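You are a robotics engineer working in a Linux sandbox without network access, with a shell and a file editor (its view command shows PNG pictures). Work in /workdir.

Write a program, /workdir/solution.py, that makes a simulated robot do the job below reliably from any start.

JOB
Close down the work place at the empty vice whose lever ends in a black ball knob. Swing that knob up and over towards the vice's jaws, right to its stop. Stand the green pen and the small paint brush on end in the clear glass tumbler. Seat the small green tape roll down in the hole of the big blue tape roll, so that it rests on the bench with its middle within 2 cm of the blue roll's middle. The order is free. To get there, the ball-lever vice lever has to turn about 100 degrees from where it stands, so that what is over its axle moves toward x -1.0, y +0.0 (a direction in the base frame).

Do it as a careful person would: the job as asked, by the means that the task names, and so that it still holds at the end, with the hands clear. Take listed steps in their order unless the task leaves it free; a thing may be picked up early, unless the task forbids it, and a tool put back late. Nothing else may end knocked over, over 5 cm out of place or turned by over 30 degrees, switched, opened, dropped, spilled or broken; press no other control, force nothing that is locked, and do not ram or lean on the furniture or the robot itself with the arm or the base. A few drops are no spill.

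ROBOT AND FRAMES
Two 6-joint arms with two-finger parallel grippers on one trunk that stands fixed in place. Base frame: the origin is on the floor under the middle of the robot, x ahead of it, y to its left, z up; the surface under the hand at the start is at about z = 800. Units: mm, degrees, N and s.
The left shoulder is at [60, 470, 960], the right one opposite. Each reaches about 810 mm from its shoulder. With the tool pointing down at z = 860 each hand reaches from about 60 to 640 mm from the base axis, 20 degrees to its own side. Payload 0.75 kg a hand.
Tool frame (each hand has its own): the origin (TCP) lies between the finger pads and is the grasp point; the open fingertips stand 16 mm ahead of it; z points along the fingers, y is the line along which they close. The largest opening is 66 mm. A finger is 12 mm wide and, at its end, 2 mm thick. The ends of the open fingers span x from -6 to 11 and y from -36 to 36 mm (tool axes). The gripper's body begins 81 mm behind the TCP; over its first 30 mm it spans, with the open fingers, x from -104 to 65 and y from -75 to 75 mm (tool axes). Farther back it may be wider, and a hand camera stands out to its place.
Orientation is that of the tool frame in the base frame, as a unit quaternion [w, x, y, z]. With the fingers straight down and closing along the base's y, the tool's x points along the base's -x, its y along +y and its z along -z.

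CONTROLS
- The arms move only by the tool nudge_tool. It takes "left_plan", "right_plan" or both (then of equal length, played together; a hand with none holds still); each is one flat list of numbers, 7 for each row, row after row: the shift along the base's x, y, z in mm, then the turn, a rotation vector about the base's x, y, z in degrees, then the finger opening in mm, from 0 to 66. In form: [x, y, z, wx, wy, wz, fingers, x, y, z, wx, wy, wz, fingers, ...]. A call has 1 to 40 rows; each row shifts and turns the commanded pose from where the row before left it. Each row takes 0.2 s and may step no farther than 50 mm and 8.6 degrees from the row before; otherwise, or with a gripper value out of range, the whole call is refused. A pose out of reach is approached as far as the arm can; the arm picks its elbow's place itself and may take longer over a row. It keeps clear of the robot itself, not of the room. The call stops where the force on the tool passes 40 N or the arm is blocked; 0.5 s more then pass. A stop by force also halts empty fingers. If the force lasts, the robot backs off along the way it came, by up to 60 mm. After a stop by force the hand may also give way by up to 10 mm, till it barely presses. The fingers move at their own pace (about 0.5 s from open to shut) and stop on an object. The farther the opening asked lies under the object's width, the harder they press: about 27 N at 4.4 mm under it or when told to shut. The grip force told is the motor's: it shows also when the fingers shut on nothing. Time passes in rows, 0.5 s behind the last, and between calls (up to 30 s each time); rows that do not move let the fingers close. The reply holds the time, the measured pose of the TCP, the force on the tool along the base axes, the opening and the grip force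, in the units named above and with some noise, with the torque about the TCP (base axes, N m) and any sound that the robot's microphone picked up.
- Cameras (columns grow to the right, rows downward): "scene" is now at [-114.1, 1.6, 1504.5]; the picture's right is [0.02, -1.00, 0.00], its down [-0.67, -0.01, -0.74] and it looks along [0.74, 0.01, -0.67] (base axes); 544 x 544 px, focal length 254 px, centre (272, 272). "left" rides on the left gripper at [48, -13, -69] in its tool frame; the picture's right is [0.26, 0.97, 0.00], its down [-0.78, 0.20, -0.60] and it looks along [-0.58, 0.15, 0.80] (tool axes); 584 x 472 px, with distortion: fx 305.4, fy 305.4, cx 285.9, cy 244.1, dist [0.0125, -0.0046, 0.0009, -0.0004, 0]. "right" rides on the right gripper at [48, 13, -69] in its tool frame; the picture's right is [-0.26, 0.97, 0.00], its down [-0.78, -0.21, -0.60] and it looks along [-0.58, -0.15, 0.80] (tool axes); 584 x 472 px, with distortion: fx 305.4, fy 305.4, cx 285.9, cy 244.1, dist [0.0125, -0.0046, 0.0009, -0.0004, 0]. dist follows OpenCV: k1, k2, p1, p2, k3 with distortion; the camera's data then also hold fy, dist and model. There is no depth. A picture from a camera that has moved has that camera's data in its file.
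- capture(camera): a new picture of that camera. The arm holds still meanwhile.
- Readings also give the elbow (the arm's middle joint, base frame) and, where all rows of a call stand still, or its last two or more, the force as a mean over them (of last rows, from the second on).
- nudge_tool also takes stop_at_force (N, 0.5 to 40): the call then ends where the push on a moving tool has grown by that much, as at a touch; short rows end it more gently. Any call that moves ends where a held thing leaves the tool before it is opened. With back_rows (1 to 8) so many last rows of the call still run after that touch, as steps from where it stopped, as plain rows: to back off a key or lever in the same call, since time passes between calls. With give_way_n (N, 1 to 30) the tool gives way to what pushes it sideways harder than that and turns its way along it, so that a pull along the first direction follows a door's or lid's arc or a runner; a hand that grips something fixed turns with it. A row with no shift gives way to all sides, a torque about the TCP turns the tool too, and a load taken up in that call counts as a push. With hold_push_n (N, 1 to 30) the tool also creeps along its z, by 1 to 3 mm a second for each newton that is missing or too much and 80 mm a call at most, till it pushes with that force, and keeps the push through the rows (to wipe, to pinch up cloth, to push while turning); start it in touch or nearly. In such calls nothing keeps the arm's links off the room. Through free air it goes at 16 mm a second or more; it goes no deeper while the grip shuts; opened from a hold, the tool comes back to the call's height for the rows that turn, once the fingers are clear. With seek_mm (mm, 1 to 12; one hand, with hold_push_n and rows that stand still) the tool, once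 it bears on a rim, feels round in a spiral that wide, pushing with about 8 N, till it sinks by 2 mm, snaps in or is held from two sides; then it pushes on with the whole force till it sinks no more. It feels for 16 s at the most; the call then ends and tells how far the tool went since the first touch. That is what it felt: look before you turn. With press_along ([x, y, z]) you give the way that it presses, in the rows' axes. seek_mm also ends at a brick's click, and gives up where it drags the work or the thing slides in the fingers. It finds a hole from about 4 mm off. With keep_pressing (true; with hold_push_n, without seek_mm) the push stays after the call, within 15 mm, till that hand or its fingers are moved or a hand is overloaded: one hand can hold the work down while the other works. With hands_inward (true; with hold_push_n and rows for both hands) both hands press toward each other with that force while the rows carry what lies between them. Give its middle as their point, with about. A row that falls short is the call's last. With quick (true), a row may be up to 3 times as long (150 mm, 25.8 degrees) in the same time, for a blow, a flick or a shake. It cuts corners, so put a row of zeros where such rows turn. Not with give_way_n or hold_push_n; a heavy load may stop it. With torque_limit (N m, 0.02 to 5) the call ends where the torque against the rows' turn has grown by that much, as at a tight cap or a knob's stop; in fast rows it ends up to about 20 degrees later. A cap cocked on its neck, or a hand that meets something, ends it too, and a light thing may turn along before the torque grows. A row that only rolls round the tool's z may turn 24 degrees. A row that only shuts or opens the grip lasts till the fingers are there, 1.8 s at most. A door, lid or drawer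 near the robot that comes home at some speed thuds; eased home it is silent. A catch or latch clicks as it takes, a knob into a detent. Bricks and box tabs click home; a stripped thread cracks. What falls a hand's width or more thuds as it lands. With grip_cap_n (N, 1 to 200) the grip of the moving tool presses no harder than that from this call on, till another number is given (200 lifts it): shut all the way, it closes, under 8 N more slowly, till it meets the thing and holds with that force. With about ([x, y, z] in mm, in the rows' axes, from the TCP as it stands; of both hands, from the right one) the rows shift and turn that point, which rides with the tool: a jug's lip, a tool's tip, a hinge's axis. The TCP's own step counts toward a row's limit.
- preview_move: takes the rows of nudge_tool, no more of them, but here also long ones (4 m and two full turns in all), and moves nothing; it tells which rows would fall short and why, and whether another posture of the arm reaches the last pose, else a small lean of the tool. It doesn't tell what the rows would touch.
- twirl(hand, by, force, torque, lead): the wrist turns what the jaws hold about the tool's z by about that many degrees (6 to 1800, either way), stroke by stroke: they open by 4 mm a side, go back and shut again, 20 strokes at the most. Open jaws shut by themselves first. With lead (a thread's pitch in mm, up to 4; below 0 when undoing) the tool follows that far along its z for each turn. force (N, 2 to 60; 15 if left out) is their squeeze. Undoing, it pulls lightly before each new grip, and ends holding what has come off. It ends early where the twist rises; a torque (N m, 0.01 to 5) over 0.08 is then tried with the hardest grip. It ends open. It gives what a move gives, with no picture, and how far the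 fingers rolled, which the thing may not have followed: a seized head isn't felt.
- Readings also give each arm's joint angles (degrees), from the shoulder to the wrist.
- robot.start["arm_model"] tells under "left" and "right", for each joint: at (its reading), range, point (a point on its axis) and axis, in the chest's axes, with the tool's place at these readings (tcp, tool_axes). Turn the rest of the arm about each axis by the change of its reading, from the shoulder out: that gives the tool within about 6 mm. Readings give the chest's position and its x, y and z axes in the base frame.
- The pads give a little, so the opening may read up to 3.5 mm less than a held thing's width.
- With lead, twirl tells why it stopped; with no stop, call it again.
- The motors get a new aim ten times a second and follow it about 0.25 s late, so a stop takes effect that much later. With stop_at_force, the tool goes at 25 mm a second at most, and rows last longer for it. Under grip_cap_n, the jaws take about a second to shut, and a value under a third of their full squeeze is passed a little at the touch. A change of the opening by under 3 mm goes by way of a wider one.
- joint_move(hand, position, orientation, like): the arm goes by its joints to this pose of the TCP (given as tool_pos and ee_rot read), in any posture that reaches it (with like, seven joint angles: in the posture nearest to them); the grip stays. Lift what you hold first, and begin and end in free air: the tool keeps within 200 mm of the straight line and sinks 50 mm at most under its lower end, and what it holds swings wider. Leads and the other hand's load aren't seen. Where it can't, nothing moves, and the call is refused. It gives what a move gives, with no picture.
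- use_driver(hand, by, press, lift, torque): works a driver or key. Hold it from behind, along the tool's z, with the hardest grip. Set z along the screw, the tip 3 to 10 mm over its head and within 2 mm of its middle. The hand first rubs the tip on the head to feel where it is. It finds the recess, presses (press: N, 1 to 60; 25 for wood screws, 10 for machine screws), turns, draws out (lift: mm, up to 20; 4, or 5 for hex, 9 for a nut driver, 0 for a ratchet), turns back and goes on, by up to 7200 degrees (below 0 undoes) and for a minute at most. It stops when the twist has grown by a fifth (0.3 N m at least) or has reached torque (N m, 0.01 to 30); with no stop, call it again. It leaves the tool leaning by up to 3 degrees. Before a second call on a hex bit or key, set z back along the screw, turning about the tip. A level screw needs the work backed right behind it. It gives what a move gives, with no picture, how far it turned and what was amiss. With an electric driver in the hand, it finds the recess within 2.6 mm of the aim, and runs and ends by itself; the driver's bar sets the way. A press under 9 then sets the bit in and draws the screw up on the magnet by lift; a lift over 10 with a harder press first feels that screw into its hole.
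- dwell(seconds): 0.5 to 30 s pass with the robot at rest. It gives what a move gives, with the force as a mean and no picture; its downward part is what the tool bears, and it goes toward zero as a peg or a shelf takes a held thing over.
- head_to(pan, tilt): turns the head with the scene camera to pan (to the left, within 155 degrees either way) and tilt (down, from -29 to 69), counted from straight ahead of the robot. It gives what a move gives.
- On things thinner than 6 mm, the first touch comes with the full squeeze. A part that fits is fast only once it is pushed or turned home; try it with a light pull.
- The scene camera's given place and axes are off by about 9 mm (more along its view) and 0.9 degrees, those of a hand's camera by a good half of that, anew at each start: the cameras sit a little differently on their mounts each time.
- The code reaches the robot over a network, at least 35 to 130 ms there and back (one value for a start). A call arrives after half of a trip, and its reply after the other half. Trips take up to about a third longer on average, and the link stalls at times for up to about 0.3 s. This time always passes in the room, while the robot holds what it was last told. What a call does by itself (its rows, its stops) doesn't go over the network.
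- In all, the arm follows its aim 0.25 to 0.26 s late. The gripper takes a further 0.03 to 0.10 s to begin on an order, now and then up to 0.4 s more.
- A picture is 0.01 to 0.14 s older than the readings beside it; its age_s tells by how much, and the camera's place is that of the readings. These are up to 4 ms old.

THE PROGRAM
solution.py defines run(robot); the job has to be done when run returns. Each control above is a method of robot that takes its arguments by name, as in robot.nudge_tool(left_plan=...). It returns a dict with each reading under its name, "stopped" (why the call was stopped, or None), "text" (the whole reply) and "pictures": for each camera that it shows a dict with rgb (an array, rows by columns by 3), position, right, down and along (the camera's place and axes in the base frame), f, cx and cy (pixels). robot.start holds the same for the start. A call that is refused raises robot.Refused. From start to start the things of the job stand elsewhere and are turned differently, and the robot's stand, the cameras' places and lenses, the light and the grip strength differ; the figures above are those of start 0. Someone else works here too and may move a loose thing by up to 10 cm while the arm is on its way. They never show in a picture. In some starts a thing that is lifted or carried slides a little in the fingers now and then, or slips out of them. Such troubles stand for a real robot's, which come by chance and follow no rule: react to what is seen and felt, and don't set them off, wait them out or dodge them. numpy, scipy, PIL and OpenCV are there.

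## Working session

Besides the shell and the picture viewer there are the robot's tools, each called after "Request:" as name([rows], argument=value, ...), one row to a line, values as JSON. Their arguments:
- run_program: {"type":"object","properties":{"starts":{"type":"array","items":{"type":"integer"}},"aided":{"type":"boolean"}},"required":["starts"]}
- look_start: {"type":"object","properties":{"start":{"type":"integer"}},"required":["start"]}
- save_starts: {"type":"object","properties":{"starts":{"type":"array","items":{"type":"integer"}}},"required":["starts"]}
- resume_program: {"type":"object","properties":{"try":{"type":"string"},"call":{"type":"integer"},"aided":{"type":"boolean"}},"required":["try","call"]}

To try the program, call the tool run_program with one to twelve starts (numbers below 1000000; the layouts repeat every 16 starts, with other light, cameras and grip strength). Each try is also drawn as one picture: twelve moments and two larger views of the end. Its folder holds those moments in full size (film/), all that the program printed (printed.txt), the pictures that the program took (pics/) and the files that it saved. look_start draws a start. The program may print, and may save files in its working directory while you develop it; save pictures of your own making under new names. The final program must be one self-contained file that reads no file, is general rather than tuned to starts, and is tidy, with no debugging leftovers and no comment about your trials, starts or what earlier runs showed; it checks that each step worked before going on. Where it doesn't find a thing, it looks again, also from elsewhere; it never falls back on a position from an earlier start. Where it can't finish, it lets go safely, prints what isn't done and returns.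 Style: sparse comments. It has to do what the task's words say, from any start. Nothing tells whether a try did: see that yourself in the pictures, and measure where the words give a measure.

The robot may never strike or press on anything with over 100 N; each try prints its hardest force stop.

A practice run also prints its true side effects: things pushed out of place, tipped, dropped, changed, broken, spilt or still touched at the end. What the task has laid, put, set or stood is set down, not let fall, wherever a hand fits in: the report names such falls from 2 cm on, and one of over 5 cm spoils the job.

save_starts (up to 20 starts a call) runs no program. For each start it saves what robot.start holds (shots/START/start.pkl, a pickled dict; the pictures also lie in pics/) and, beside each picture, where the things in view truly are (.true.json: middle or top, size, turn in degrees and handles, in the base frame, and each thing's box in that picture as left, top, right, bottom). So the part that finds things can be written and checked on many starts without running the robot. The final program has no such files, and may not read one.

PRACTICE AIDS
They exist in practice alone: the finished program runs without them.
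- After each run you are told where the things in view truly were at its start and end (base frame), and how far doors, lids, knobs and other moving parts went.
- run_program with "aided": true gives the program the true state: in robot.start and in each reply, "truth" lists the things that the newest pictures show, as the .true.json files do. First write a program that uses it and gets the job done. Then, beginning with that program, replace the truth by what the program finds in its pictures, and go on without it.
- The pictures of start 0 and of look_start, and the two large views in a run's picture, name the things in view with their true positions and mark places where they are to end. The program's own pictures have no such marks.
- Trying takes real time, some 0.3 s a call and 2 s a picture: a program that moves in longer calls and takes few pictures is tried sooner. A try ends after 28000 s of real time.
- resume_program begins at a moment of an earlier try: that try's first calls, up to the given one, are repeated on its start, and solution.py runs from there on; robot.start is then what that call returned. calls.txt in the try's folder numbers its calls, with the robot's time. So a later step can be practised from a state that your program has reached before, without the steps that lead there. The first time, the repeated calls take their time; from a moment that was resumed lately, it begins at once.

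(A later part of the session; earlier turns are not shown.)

```bash
cd /workdir && sed -n 1000,1475p solution.py
```

```text
        best = []
        for direction in np.unique(lean):
            own = np.nonzero(lean == direction)[0]
            best.append(own[cost[own].argmin()])
        k, roll = grid(best, rolls)
        p, R = standing(t[k] + roll[:, None] * np.eye(6)[5], goal, foot)
        R = R @ load.R.T
        return p - apply(R, load.p), R, cost[k] + 3 * np.maximum(R[:, 2, 2] + 0.7, 0)

    def placing(self, arm, load, foot, goal, start):
        """The best pose in which to let go of the load, coming from these joint angles: (cost, position, axes)."""
        p, R, cost = self.rests(load, foot, goal)
        width, rise = load.shape.width, RISE[goal.shape]
        stages = [(0.3 * rise * UP, width), (0.6 * rise * UP, width), (rise * UP, width)]
        if goal.shape is TUMBLER:
            stages.append((-55 * R[..., 2], width + 14))
        skip = [load.shape, BLUE_ROLL] if goal.shape is BLUE_ROLL else [load.shape]
        q = arm.solve(p, R)
        cost = cost + self.cost(arm, q, width + 14, skip) + np.nan_to_num(np.abs(q - start).max(1)) / 200
        for shift, opening in stages:
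            ok = np.isfinite(cost)
            if ok.any():
                cost[ok] += 0.4 * self.cost(arm, arm.solve((p + shift)[ok], R[ok]), opening, skip)
        k = cost.argmin()
        return cost[k], p[k], R[k]

    def takings(self, arms, thing, holds):
        """The better ways to get the fingers round the thing: (cost, arm, position, axes, lower end)."""
        p, R, feet, poor = self.grasps(thing, holds)
        opening, options = thing.shape.width + SPREAD[thing.shape], []
        for arm in arms:
            cost = poor + self.cost(arm, arm.solve(p, R), opening, [thing.shape])
            cost = cost + 0.5 * self.cost(arm, arm.solve(p + HOVER * UP, R), opening, [thing.shape])
            cost = cost + 0.3 * arm.strain(arm.solve(p + 2.5 * HOVER * UP, R)).clip(0, 10)
            options += [(cost[k], arm, p[k], R[k], feet[k]) for k in np.argsort(cost)[:14] if np.isfinite(cost[k])]
        return options

    def picking(self, arms, thing, goal):
        """The best way to take the thing: (arm, position, axes, lower end).

        With no lower end it has to be laid elsewhere first."""
        options = [(cost + self.placing(arm, in_hand(thing, p, R), foot, goal, arm.solve(p, R))[0], arm, p, R, foot)
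                   for cost, arm, p, R, foot in self.takings(arms, thing, thing.shape.holds)]
        makeshift = [(end, grip, abs(grip) / 30) for end in (-1, 1) for grip in thing.shape.span]
        options += [(cost + REGRIP, arm, p, R, None) for cost, arm, p, R, _ in self.takings(arms, thing, makeshift)]
        best = min(options, key=lambda option: option[0], default=[np.inf])
        if not np.isfinite(best[0]):
            raise Trouble(f'no way to reach the {thing.shape.name}')
        return best[1:]

    def clearing(self, arm, goal):
        """A tool pose in which the load lies on a free part of the bench, not far from the goal."""
        load, now = arm.load, arm.carried()
        x, y, spin = grid(*[np.arange(-200, 201, 25)] * 2, np.arange(-90, 91, 30))
        where = np.c_[now.p[0] + x, now.p[1] + y, np.full(len(x), load.shape.z)]
        axes = turn((bearing(now.R[:, 0]) + spin)[:, None] * UP)
        points = where[:, None] + load.shape.spheres[:, :3] @ np.swapaxes(axes, 1, 2)
        free = np.minimum(self.room.distance(points, [load.shape]), points[..., 0] - self.room.front).min(1)
        R = axes @ load.R.T
        p = where - apply(R, load.p)
        detour = np.hypot(x, y) + np.abs(spin) + (norm(where - goal.p) if goal else 0)
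        cost = np.maximum(65 - free, 0) / 6 + detour / 100 + arm.strain(arm.solve(p + HOVER * UP, R))
        cost += self.cost(arm, arm.solve(p, R), arm.opening + 14, [load.shape])
        k = cost.argmin()
        if not np.isfinite(cost[k]):
            raise Trouble(f'no free place for the {load.shape.name}')
        return p[k], R[k]

    def holding_knob(self, arm, angle, R, back=0):
        """Joint angles and cost of tool axes at the knob, or that far behind it."""
        knob = self.room.axle + LEVER * lever_line(angle)
        p = knob - back * R[..., 2]
        body = p[..., None, :] + BODY[:, :3] @ np.swapaxes(R, -1, -2)
        gap = (rod_distance(body, self.room.axle, knob) - BODY[:, 3]).min(-1)
        q = arm.solve(p, R)
        return q, self.cost(arm, q, OPEN, [BALL]) + np.where(gap > 3, 8 * np.maximum(1 - gap / 25, 0) ** 2, np.inf)

    def swing(self, arm, angles):
        """The tool's axes for leading the knob through these angles.

        At both ends shoulder and elbow should turn the same way, or their friction reads as a large force."""
        skew, dip = np.meshgrid(-arm.sign * np.arange(0, 61, 10), np.arange(-15, 130, 0.8), indexing='ij')
        rod, ahead = [lever_line(angles + a)[:, None, None] for a in (0, 90)]
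        skew, pivot = np.radians(skew)[..., None], np.radians(angles[:, None, None] + dip)[..., None]
        y = np.cos(skew) * [0, 1, 0] + np.sin(skew) * ahead
        z = np.cos(pivot) * rod + np.sin(pivot) * np.cross(y, rod)
        R = np.stack([np.cross(y, z), y, z], -1)
        last, total = self.holding_knob(arm, angles[0], R[0])
        total, before = total + self.holding_knob(arm, angles[0], R[0], 50)[1] + np.abs(skew[..., 0]), []
        for angle, gain, axes in zip(angles[1:], np.diff(angles), R[1:]):
            q, cost = self.holding_knob(arm, angle, axes)
            change = np.nan_to_num(q[:, None] - last[:, :, None])
            together = np.maximum(change[..., 1:3].min(-1), -change[..., 1:3].max(-1))
            against = 0 if LEVER_REGRIP < angle <= LEVER_SHUT else np.maximum(1 - together / 1.4, 0)
            ways = total[..., None] + (2 + gain / 2) * against + 0.03 * np.square(change).max(-1) / gain
            last, total = q, ways.min(1) + gain * (cost / 15 + (50 / np.nan_to_num(q[..., 2], nan=1)) ** 3)
            before.append(ways.argmin(1))
        total = total + self.holding_knob(arm, angles[-1], R[-1], 60)[1]
        if not np.isfinite(total.min()):
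            raise Trouble('no way to reach the knob')
        hold, *pivots = np.unravel_index(total.argmin(), total.shape)
        for choice in before[::-1]:
            pivots.insert(0, choice[hold, pivots[0]])
        return R[np.arange(len(angles)), hold, pivots]


# ---------------------------------------------------------------- the job

# Left hand poses over the bench, mirrored for the right one: x, y, z, yaw, pitch.
SURVEY = [(270, 470, 1070, 0, 0), (270, 340, 1060, 0, -10), (270, 210, 1060, -10, 0), (270, 80, 1060, -25, 5),
          (330, -10, 1080, -50, 30), (400, 110, 1060, -20, 5), (380, 180, 1070, -110, 0), (410, 250, 1060, 0, 0),
          (360, 250, 1060, 70, 0), (410, 380, 1070, 10, -5), (400, 500, 1070, -10, 0), (330, 400, 1080, -50, 25)]
MOST_SWEEPS = 12
LOOSE = (GREEN_ROLL, BLUE_ROLL, TUMBLER, BRUSH, PEN)
GOALS = {GREEN_ROLL: BLUE_ROLL, BRUSH: TUMBLER, PEN: TUMBLER}


class Job:
    def __init__(self, robot):
        self.robot = robot
        self.arms = [Arm(robot, 'left'), Arm(robot, 'right')]
        self.things, self.handled, self.measured = {}, {}, {}
        self.plan = self.foot = None
        self.sweeps = 0

    # Getting about and looking.

    def home(self, arm):
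        return arm.chain.solve(np.array([260.0, 480 * arm.sign, 1150]), DOWN)

    def travel(self, arm, q):
        for other in self.arms:
            if other is not arm and np.abs(other.q - self.home(other)).max() > 5:
                other.follow(self.plan.route(other, self.home(other)) if self.plan else self.home(other))
        arm.follow(self.plan.route(arm, q) if self.plan else q)

    def sweep(self, arms):
        """Pictures of the whole bench, each time from somewhat different places."""
        views, shift = [], 30 * min(self.sweeps, 1) * heading(140.0 * self.sweeps)
        self.sweeps += 1
        for arm in arms:
            for x, y, z, yaw, pitch in SURVEY:
                q = arm.chain.solve([x, y * arm.sign, z] + shift, attitude(yaw * arm.sign, pitch))
                if np.isfinite(q).all() and (not self.plan or self.plan.gap(arm, q, OPEN, load=arm.load) > 15):
                    self.travel(arm, q)
                    views.append(arm.look(past=arm.load))
        return views

    def spot(self, shape, views, near=None, reach=0):
        """Notes the best match of a thing. A weak one serves as a place to look at from close by."""
        if shape is BALL and BALL in self.handled:
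            thing = search_knob(views, self.plan.room.axle)
        elif near is None:
            thing = search(shape, views, *(((450, -500), (900, 500)) if shape is BALL else ((200, -700), (600, 700))))
        else:
            thing = search(shape, views, near[:2] - reach, near[:2] + reach, near[2])
        self.things.pop(shape, None)
        if thing.score > 0.6 * shape.enough:
            self.things[shape] = thing
            if shape is BALL and self.plan and BALL not in self.handled:
                self.plan.room.place_vice()
        return thing

    def survey(self):
        """Calibrates the arms on the bench's own landmarks, finds the things and maps what is in the way."""
        for arm in self.arms:
            arm.jump(self.home(arm))
        self.robot.head_to(pan=0, tilt=45)
        views = [View(self.robot.capture(camera='scene')['pictures']['scene'])] + self.sweep(self.arms)
        for arm in self.arms:
            arm.sight_fingers([v for v in views if v.arm is arm])
        features = match_features(views)
        calibrate(views, self.arms, features, (0.08, 0.05, 0.025, 0.012, 0.008))
        for shape in LOOSE:
            self.spot(shape, views)
        anchors = [anchor(thing, views) for thing in self.things.values()]
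        calibrate(views, self.arms, features, (0.012, 0.008), [a for a in anchors if len(a[1]) > 1])
        for shape, thing in self.things.items():
            self.things[shape] = refine(Thing(shape, np.r_[thing.p[:2], shape.z], thing.R), views)
        self.spot(BALL, views)
        self.plan = Planner(Room(views, self.things))

    def known(self, shape):
        if shape not in self.things and self.sweeps < MOST_SWEEPS:
            self.spot(shape, self.sweep([arm for arm in self.arms if arm.load] or self.arms))
        if shape not in self.things:
            raise Trouble(f'the {shape.name} is not to be seen')
        return self.things[shape]

    def nearer_arm(self, shape):
        return self.arms[0 if self.known(shape).p[1] > 0 else 1]

    def viewpoints(self, arm, thing, distance, near):
        postures = self.plan.viewpoints(arm, thing, distance, arm.q if near is None else near)
        if not postures:
            if not thing.sure:
                del self.things[thing.shape]
            raise Trouble(f'no place to see the {thing.shape.name} from')
        return postures

    def photograph(self, arm, thing, distance, near=None):
        views, todo = [], self.viewpoints(arm, thing, distance, near)
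        while todo:
            self.travel(arm, todo.pop(int(np.abs(todo - arm.q).max(1).argmin())))
            views.append(arm.look(distance, arm.load))
        return views

    def inspect(self, arm, shape, near=None):
        """Measures a thing from close by, and looks around for it if it is not where it was."""
        for distance in (180, 190, 165, 210):
            last = self.known(shape)
            views = self.photograph(arm, last, distance, near)
            thing = self.spot(shape, views, last.p, 45)
            if not thing.sure or shape.score(views[-1:], thing.p[None], thing.R)[0] < 0.4 * shape.enough:
                self.things[shape] = last
                views = self.photograph(arm, last, 290)
                self.spot(shape, views, np.r_[last.p[:2], shape.z], 45 if shape is BALL else 170)
            elif norm(thing.p - last.p) < 25:
                self.measured[shape] = arm
                return thing, views
        raise Trouble(f'the {shape.name} is not where it seemed to be')

    def confirm(self, arm, thing, distance):
        """The thing as one picture from here shows it, at its known height; unchanged if too little of it shows."""
        view = arm.look(distance, arm.load)
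        share = thing.shape.in_sight(view, thing.p, thing.R)
        if share <= GLIMPSE:
            return thing
        seen = refine(thing, [view], (2, 2, 2 if thing.shape is BALL else 1e-3), 0.002)
        if seen.score < (0.4 + 0.4 * share) * thing.shape.enough or norm(seen.p - thing.p) > 8:
            self.measured.pop(thing.shape, None)
            raise Trouble(f'the {thing.shape.name} has moved')
        return seen

    # Taking and putting.

    def holds(self, arm):
        return bool(arm.load) and 0.45 < arm.opening / arm.load.shape.width < 1.7

    def check_load(self, arm):
        """Makes sure that the load is in the fingers, and measures how it sits there."""
        load = arm.load
        if not self.holds(arm):
            raise Trouble(f'the {load.shape.name} is not in the hand')
        view, (p, R) = arm.look(100), arm.pose()

        def score(t):
            unlikely = 0.004 * np.square(t / [4, 0.5, 2]).sum(1)
            return load.shape.score([view], p + (load.p + t) @ R.T, R @ load.R) - unlikely

        slide, value = climb(score, np.zeros(3), [4, 1, 2], 12)
        if value > 1.2 * load.shape.enough:
            arm.load = Thing(load.shape, load.p + slide, load.R, value)
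        return arm.load

    def over_goal(self, arm, load, foot, start):
        """Joint angles like those in which the load will be let into its goal."""
        goal = GOALS[load.shape]
        _, p, R = self.plan.placing(arm, load, foot, self.known(goal), start)
        q = arm.solve(p + RISE[goal] * UP, R)
        return q if np.isfinite(q).all() else arm.q

    def pick(self, shape):
        goal = GOALS[shape]
        for one in (goal, shape):
            if not self.known(one).sure:
                self.inspect(self.nearer_arm(one), one)
        arm, p, R, foot = self.plan.picking(self.arms, self.known(shape), self.known(goal))
        arm.grip = OPEN
        if foot is not None and self.measured.get(goal) is not arm:
            self.inspect(arm, goal, self.over_goal(arm, in_hand(self.things[shape], p, R), foot, arm.solve(p, R)))
        thing, _ = self.inspect(arm, shape, arm.solve(p, R))
        arm, p, R, self.foot = self.plan.picking([arm], thing, self.known(goal))
        arm.grip = shape.width + SPREAD[shape]
        self.travel(arm, arm.solve(p + HOVER * UP, R))
        arm.way_out = HOVER, 0
        arm.settle(p + HOVER * UP, R, 2)
        seen = self.confirm(arm, thing, 135)
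        swivel = turn(turn_of(seen.R @ thing.R.T) * (seen.R[:, 0] @ thing.R[:, 0] > 0))
        p, R, thing = seen.p + swivel @ (p - thing.p), swivel @ R, Thing(shape, seen.p, swivel @ thing.R)
        arm.glide(p + 7 * UP, R)
        arm.settle(p + 7 * UP, R)
        arm.glide(p, R, learn=False)
        if arm.settle(p, R, 2, 1, False) > 6:
            raise Trouble(f'the fingers did not get down to the {shape.name}')
        self.handled[shape], load = arm, in_hand(thing, *arm.pose())
        arm.squeeze(0)
        arm.load = load
        del self.things[shape]
        arm.withdraw()
        self.check_load(arm)
        return arm

    def let_go(self, arm, wider, way_out):
        self.things[arm.load.shape] = arm.carried()
        width, arm.load, arm.way_out = arm.opening, None, way_out
        arm.squeeze(width + wider)
        arm.withdraw()

    def lay_down(self, arm):
        p, R = self.plan.clearing(arm, self.things.get(GOALS[arm.load.shape]))
        self.travel(arm, arm.solve(p + HOVER * UP, R))
        arm.way_out = HOVER, 0
        arm.glide(p + UP, R, 8)
        self.let_go(arm, 14, (HOVER, 0))

    def place(self, arm):
        goal = GOALS[arm.load.shape]
        near = self.over_goal(arm, arm.load, self.foot, arm.q)
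        if self.measured.get(goal) is not arm:
            self.inspect(arm, goal, near)
        elif goal is TUMBLER:
            self.travel(arm, self.viewpoints(arm, self.things[goal], 180, near)[0])
            self.confirm(arm, self.things[goal], 180)
        target, rise = self.things[goal], RISE[goal] * UP
        cost, p, R = self.plan.placing(arm, arm.load, self.foot, target, near)
        if not np.isfinite(cost):
            self.lay_down(arm)
            raise Trouble(f'no way to reach the {goal.name}')
        rest = Thing(arm.load.shape, p + R @ arm.load.p, R @ arm.load.R)
        # A long thing's foot enters near the middle of the mouth and moves aside below the rim.
        inward = (target.p - rest.p - self.foot * rest.R[:, 0]) * [0.6, 0.6, 0] if goal is TUMBLER else 0
        self.travel(arm, arm.solve(p + inward + rise, R))
        load = self.check_load(arm)
        R = rest.R @ load.R.T
        p = rest.p - R @ load.p
        arm.settle(p + inward + rise, R, 2)
        if goal is BLUE_ROLL:
            p = p + self.confirm(arm, target, 135).p - target.p
        self.let_down(arm, goal, p, R, inward)

    def let_down(self, arm, goal, p, R, inward):
        # If the load is held up on its way down, it is taken afresh and the goal measured again.
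        arm.way_out, self.foot, self.measured[goal] = (RISE[goal], 0), None, None
        if goal is TUMBLER:
            arm.lower(p + inward + (DEPTH - 18) * UP, R)
            arm.lower(p + (DEPTH - 28) * UP, R, 8)
        arm.lower(p + 20 * UP, R)
        arm.settle(p + 20 * UP, R)
        arm.glide(p, R, 8, False)
        if arm.settle(p, R, 2, 1, False) > 9:
            raise Trouble(f'the {arm.load.shape.name} did not get down into the {goal.name}')
        if goal is TUMBLER:
            self.let_go(arm, 14, (0, 55))
        else:
            self.let_go(arm, 5, arm.way_out)

    def is_put(self, shape):
        """Looks at the goal from close by: is the thing in it?"""
        arm, goal = self.handled[shape], GOALS[shape]
        arm.grip = OPEN
        target, views = self.inspect(arm, goal)
        if goal is BLUE_ROLL:
            thing = search(shape, views, target.p[:2] - 25, target.p[:2] + 25, target.p[2] - 6)
            done = thing.sure and norm((thing.p - target.p)[:2]) < 16 and thing.p[2] < target.p[2]
        else:
            thing = search_tumbler(shape, views, target)
            done = thing.score > 0.7 * shape.enough
        if done or thing.sure:
            self.things[shape] = thing
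        return done

    def put(self, shape):
        arm = next((arm for arm in self.arms if arm.load), None)
        if not arm and shape in self.handled:
            if self.is_put(shape):
                return
            self.inspect(self.nearer_arm(shape), shape)
        arm = arm or self.pick(shape)
        if self.foot is None:
            self.lay_down(arm)
            raise Trouble(f'the {shape.name} had to be laid elsewhere for a better hold')
        self.place(arm)
        if not self.is_put(shape):
            raise Trouble(f'the {shape.name} is not in the {GOALS[shape].name}')

    # The lever.

    def lever_angle(self, knob):
        x, _, z = knob - self.plan.room.axle
        return np.degrees(np.arctan2(z, x))

    def lead_knob(self, arm, path):
        """Takes the gripped knob along; returns the lever's angle."""
        try:
            arm.follow(path, 12, False)
        finally:
            self.things[BALL] = Thing(BALL, arm.pose()[0])
        if abs(arm.opening - BALL.width) > 7:
            raise Trouble('the knob is not in the hand')
        return self.lever_angle(arm.pose()[0])

    def stroke(self, arm, knob, end, beyond=0):
        """Leads the knob to an angle, then on in small steps until it goes no farther; returns it as seen then."""
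        start = self.lever_angle(knob.p)
        swing = np.linspace(start, max(end, start + 1), int(max(end - start, 0) / 9.5) + 2)
        angles = np.r_[swing, swing[-1] + np.arange(2, beyond + 1, 2)]
        axes = self.plan.swing(arm, angles)
        R = axes[0]
        self.travel(arm, arm.solve(knob.p - 50 * R[:, 2], R))
        arm.settle(knob.p - 50 * R[:, 2], R, 3, 1, False)
        p = self.confirm(arm, knob, 135).p
        self.handled[BALL], arm.way_out = arm, (0, 60)
        arm.glide(p, R, learn=False)
        arm.settle(p, R, 2.5, 2, False)
        arm.squeeze(0)
        path = arm.solve(arm.pose()[0] + LEVER * (lever_line(angles) - lever_line(start)), axes)
        angle, stalls = self.lead_knob(arm, path[1:len(swing)]), 0
        for q in path[len(swing):]:
            before, angle = angle, self.lead_knob(arm, q)
            stalls = stalls + 1 if angle > end and angle - before < 0.8 else 0
            if stalls >= (1 if arm.force > 21 else 2):  # under a light push a stall may be mere friction
                break
        else:
            if beyond:
                raise Trouble('the lever did not come to its stop')
        arm.squeeze(OPEN)
        arm.withdraw()
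        return self.inspect(arm, BALL)[0]

    def swing_lever(self):
        arm = self.nearer_arm(BALL)
        arm.grip = OPEN
        knob, _ = self.inspect(arm, BALL)
        if self.lever_angle(knob.p) < LEVER_REGRIP - 9:
            knob = self.stroke(arm, knob, LEVER_REGRIP)
        knob = self.stroke(arm, knob, LEVER_SHUT, LEVER_BEYOND)
        if self.lever_angle(knob.p) < LEVER_SHUT - 1:
            raise Trouble('the lever is not at its stop')

    # Keeping on.

    def recover(self):
        """Forgets a load that is gone, opens fingers that carry nothing and leaves tight places."""
        for arm in self.arms:
            if arm.load and not self.holds(arm):
                lost, arm.load = arm.carried(), None
                below = np.r_[lost.p[:2], lost.shape.z]
                self.things[lost.shape] = Thing(lost.shape, below, turn(bearing(lost.R[:, 0]) * UP))
            if not arm.load and arm.grip == 0:
                arm.squeeze(arm.opening + 25)
            arm.withdraw()

    def attempt(self, step, *arguments, tries=10):
        for _ in range(tries):
            try:
                self.recover()
                step(*arguments)
                return True
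            except (Trouble, ValueError, LookupError) as trouble:
                print(trouble)
        return False

    def clear_hands(self):
        for arm in self.arms:
            if arm.load:
                self.lay_down(arm)
            arm.grip = OPEN
            self.travel(arm, self.home(arm))

    def run(self):
        puts = [(f'the {shape.name} into the {goal.name}', self.put, shape) for shape, goal in GOALS.items()]
        steps = puts + [('the lever to its stop', self.swing_lever)]
        done = {name: False for name, *_ in steps}
        if self.attempt(self.survey, tries=3):
            for name, *step in steps + puts:  # the second round sees that all is still in place
                done[name] = self.attempt(*step)
                if not done[name] and not self.attempt(self.clear_hands):
                    break
        done['the hands out of the way'] = self.attempt(self.clear_hands)
        undone = [name for name in done if not done[name]]
        print('Not done: ' + '; '.join(undone) if undone else 'The work place is closed down.')


def run(robot):
    Job(robot).run()
```

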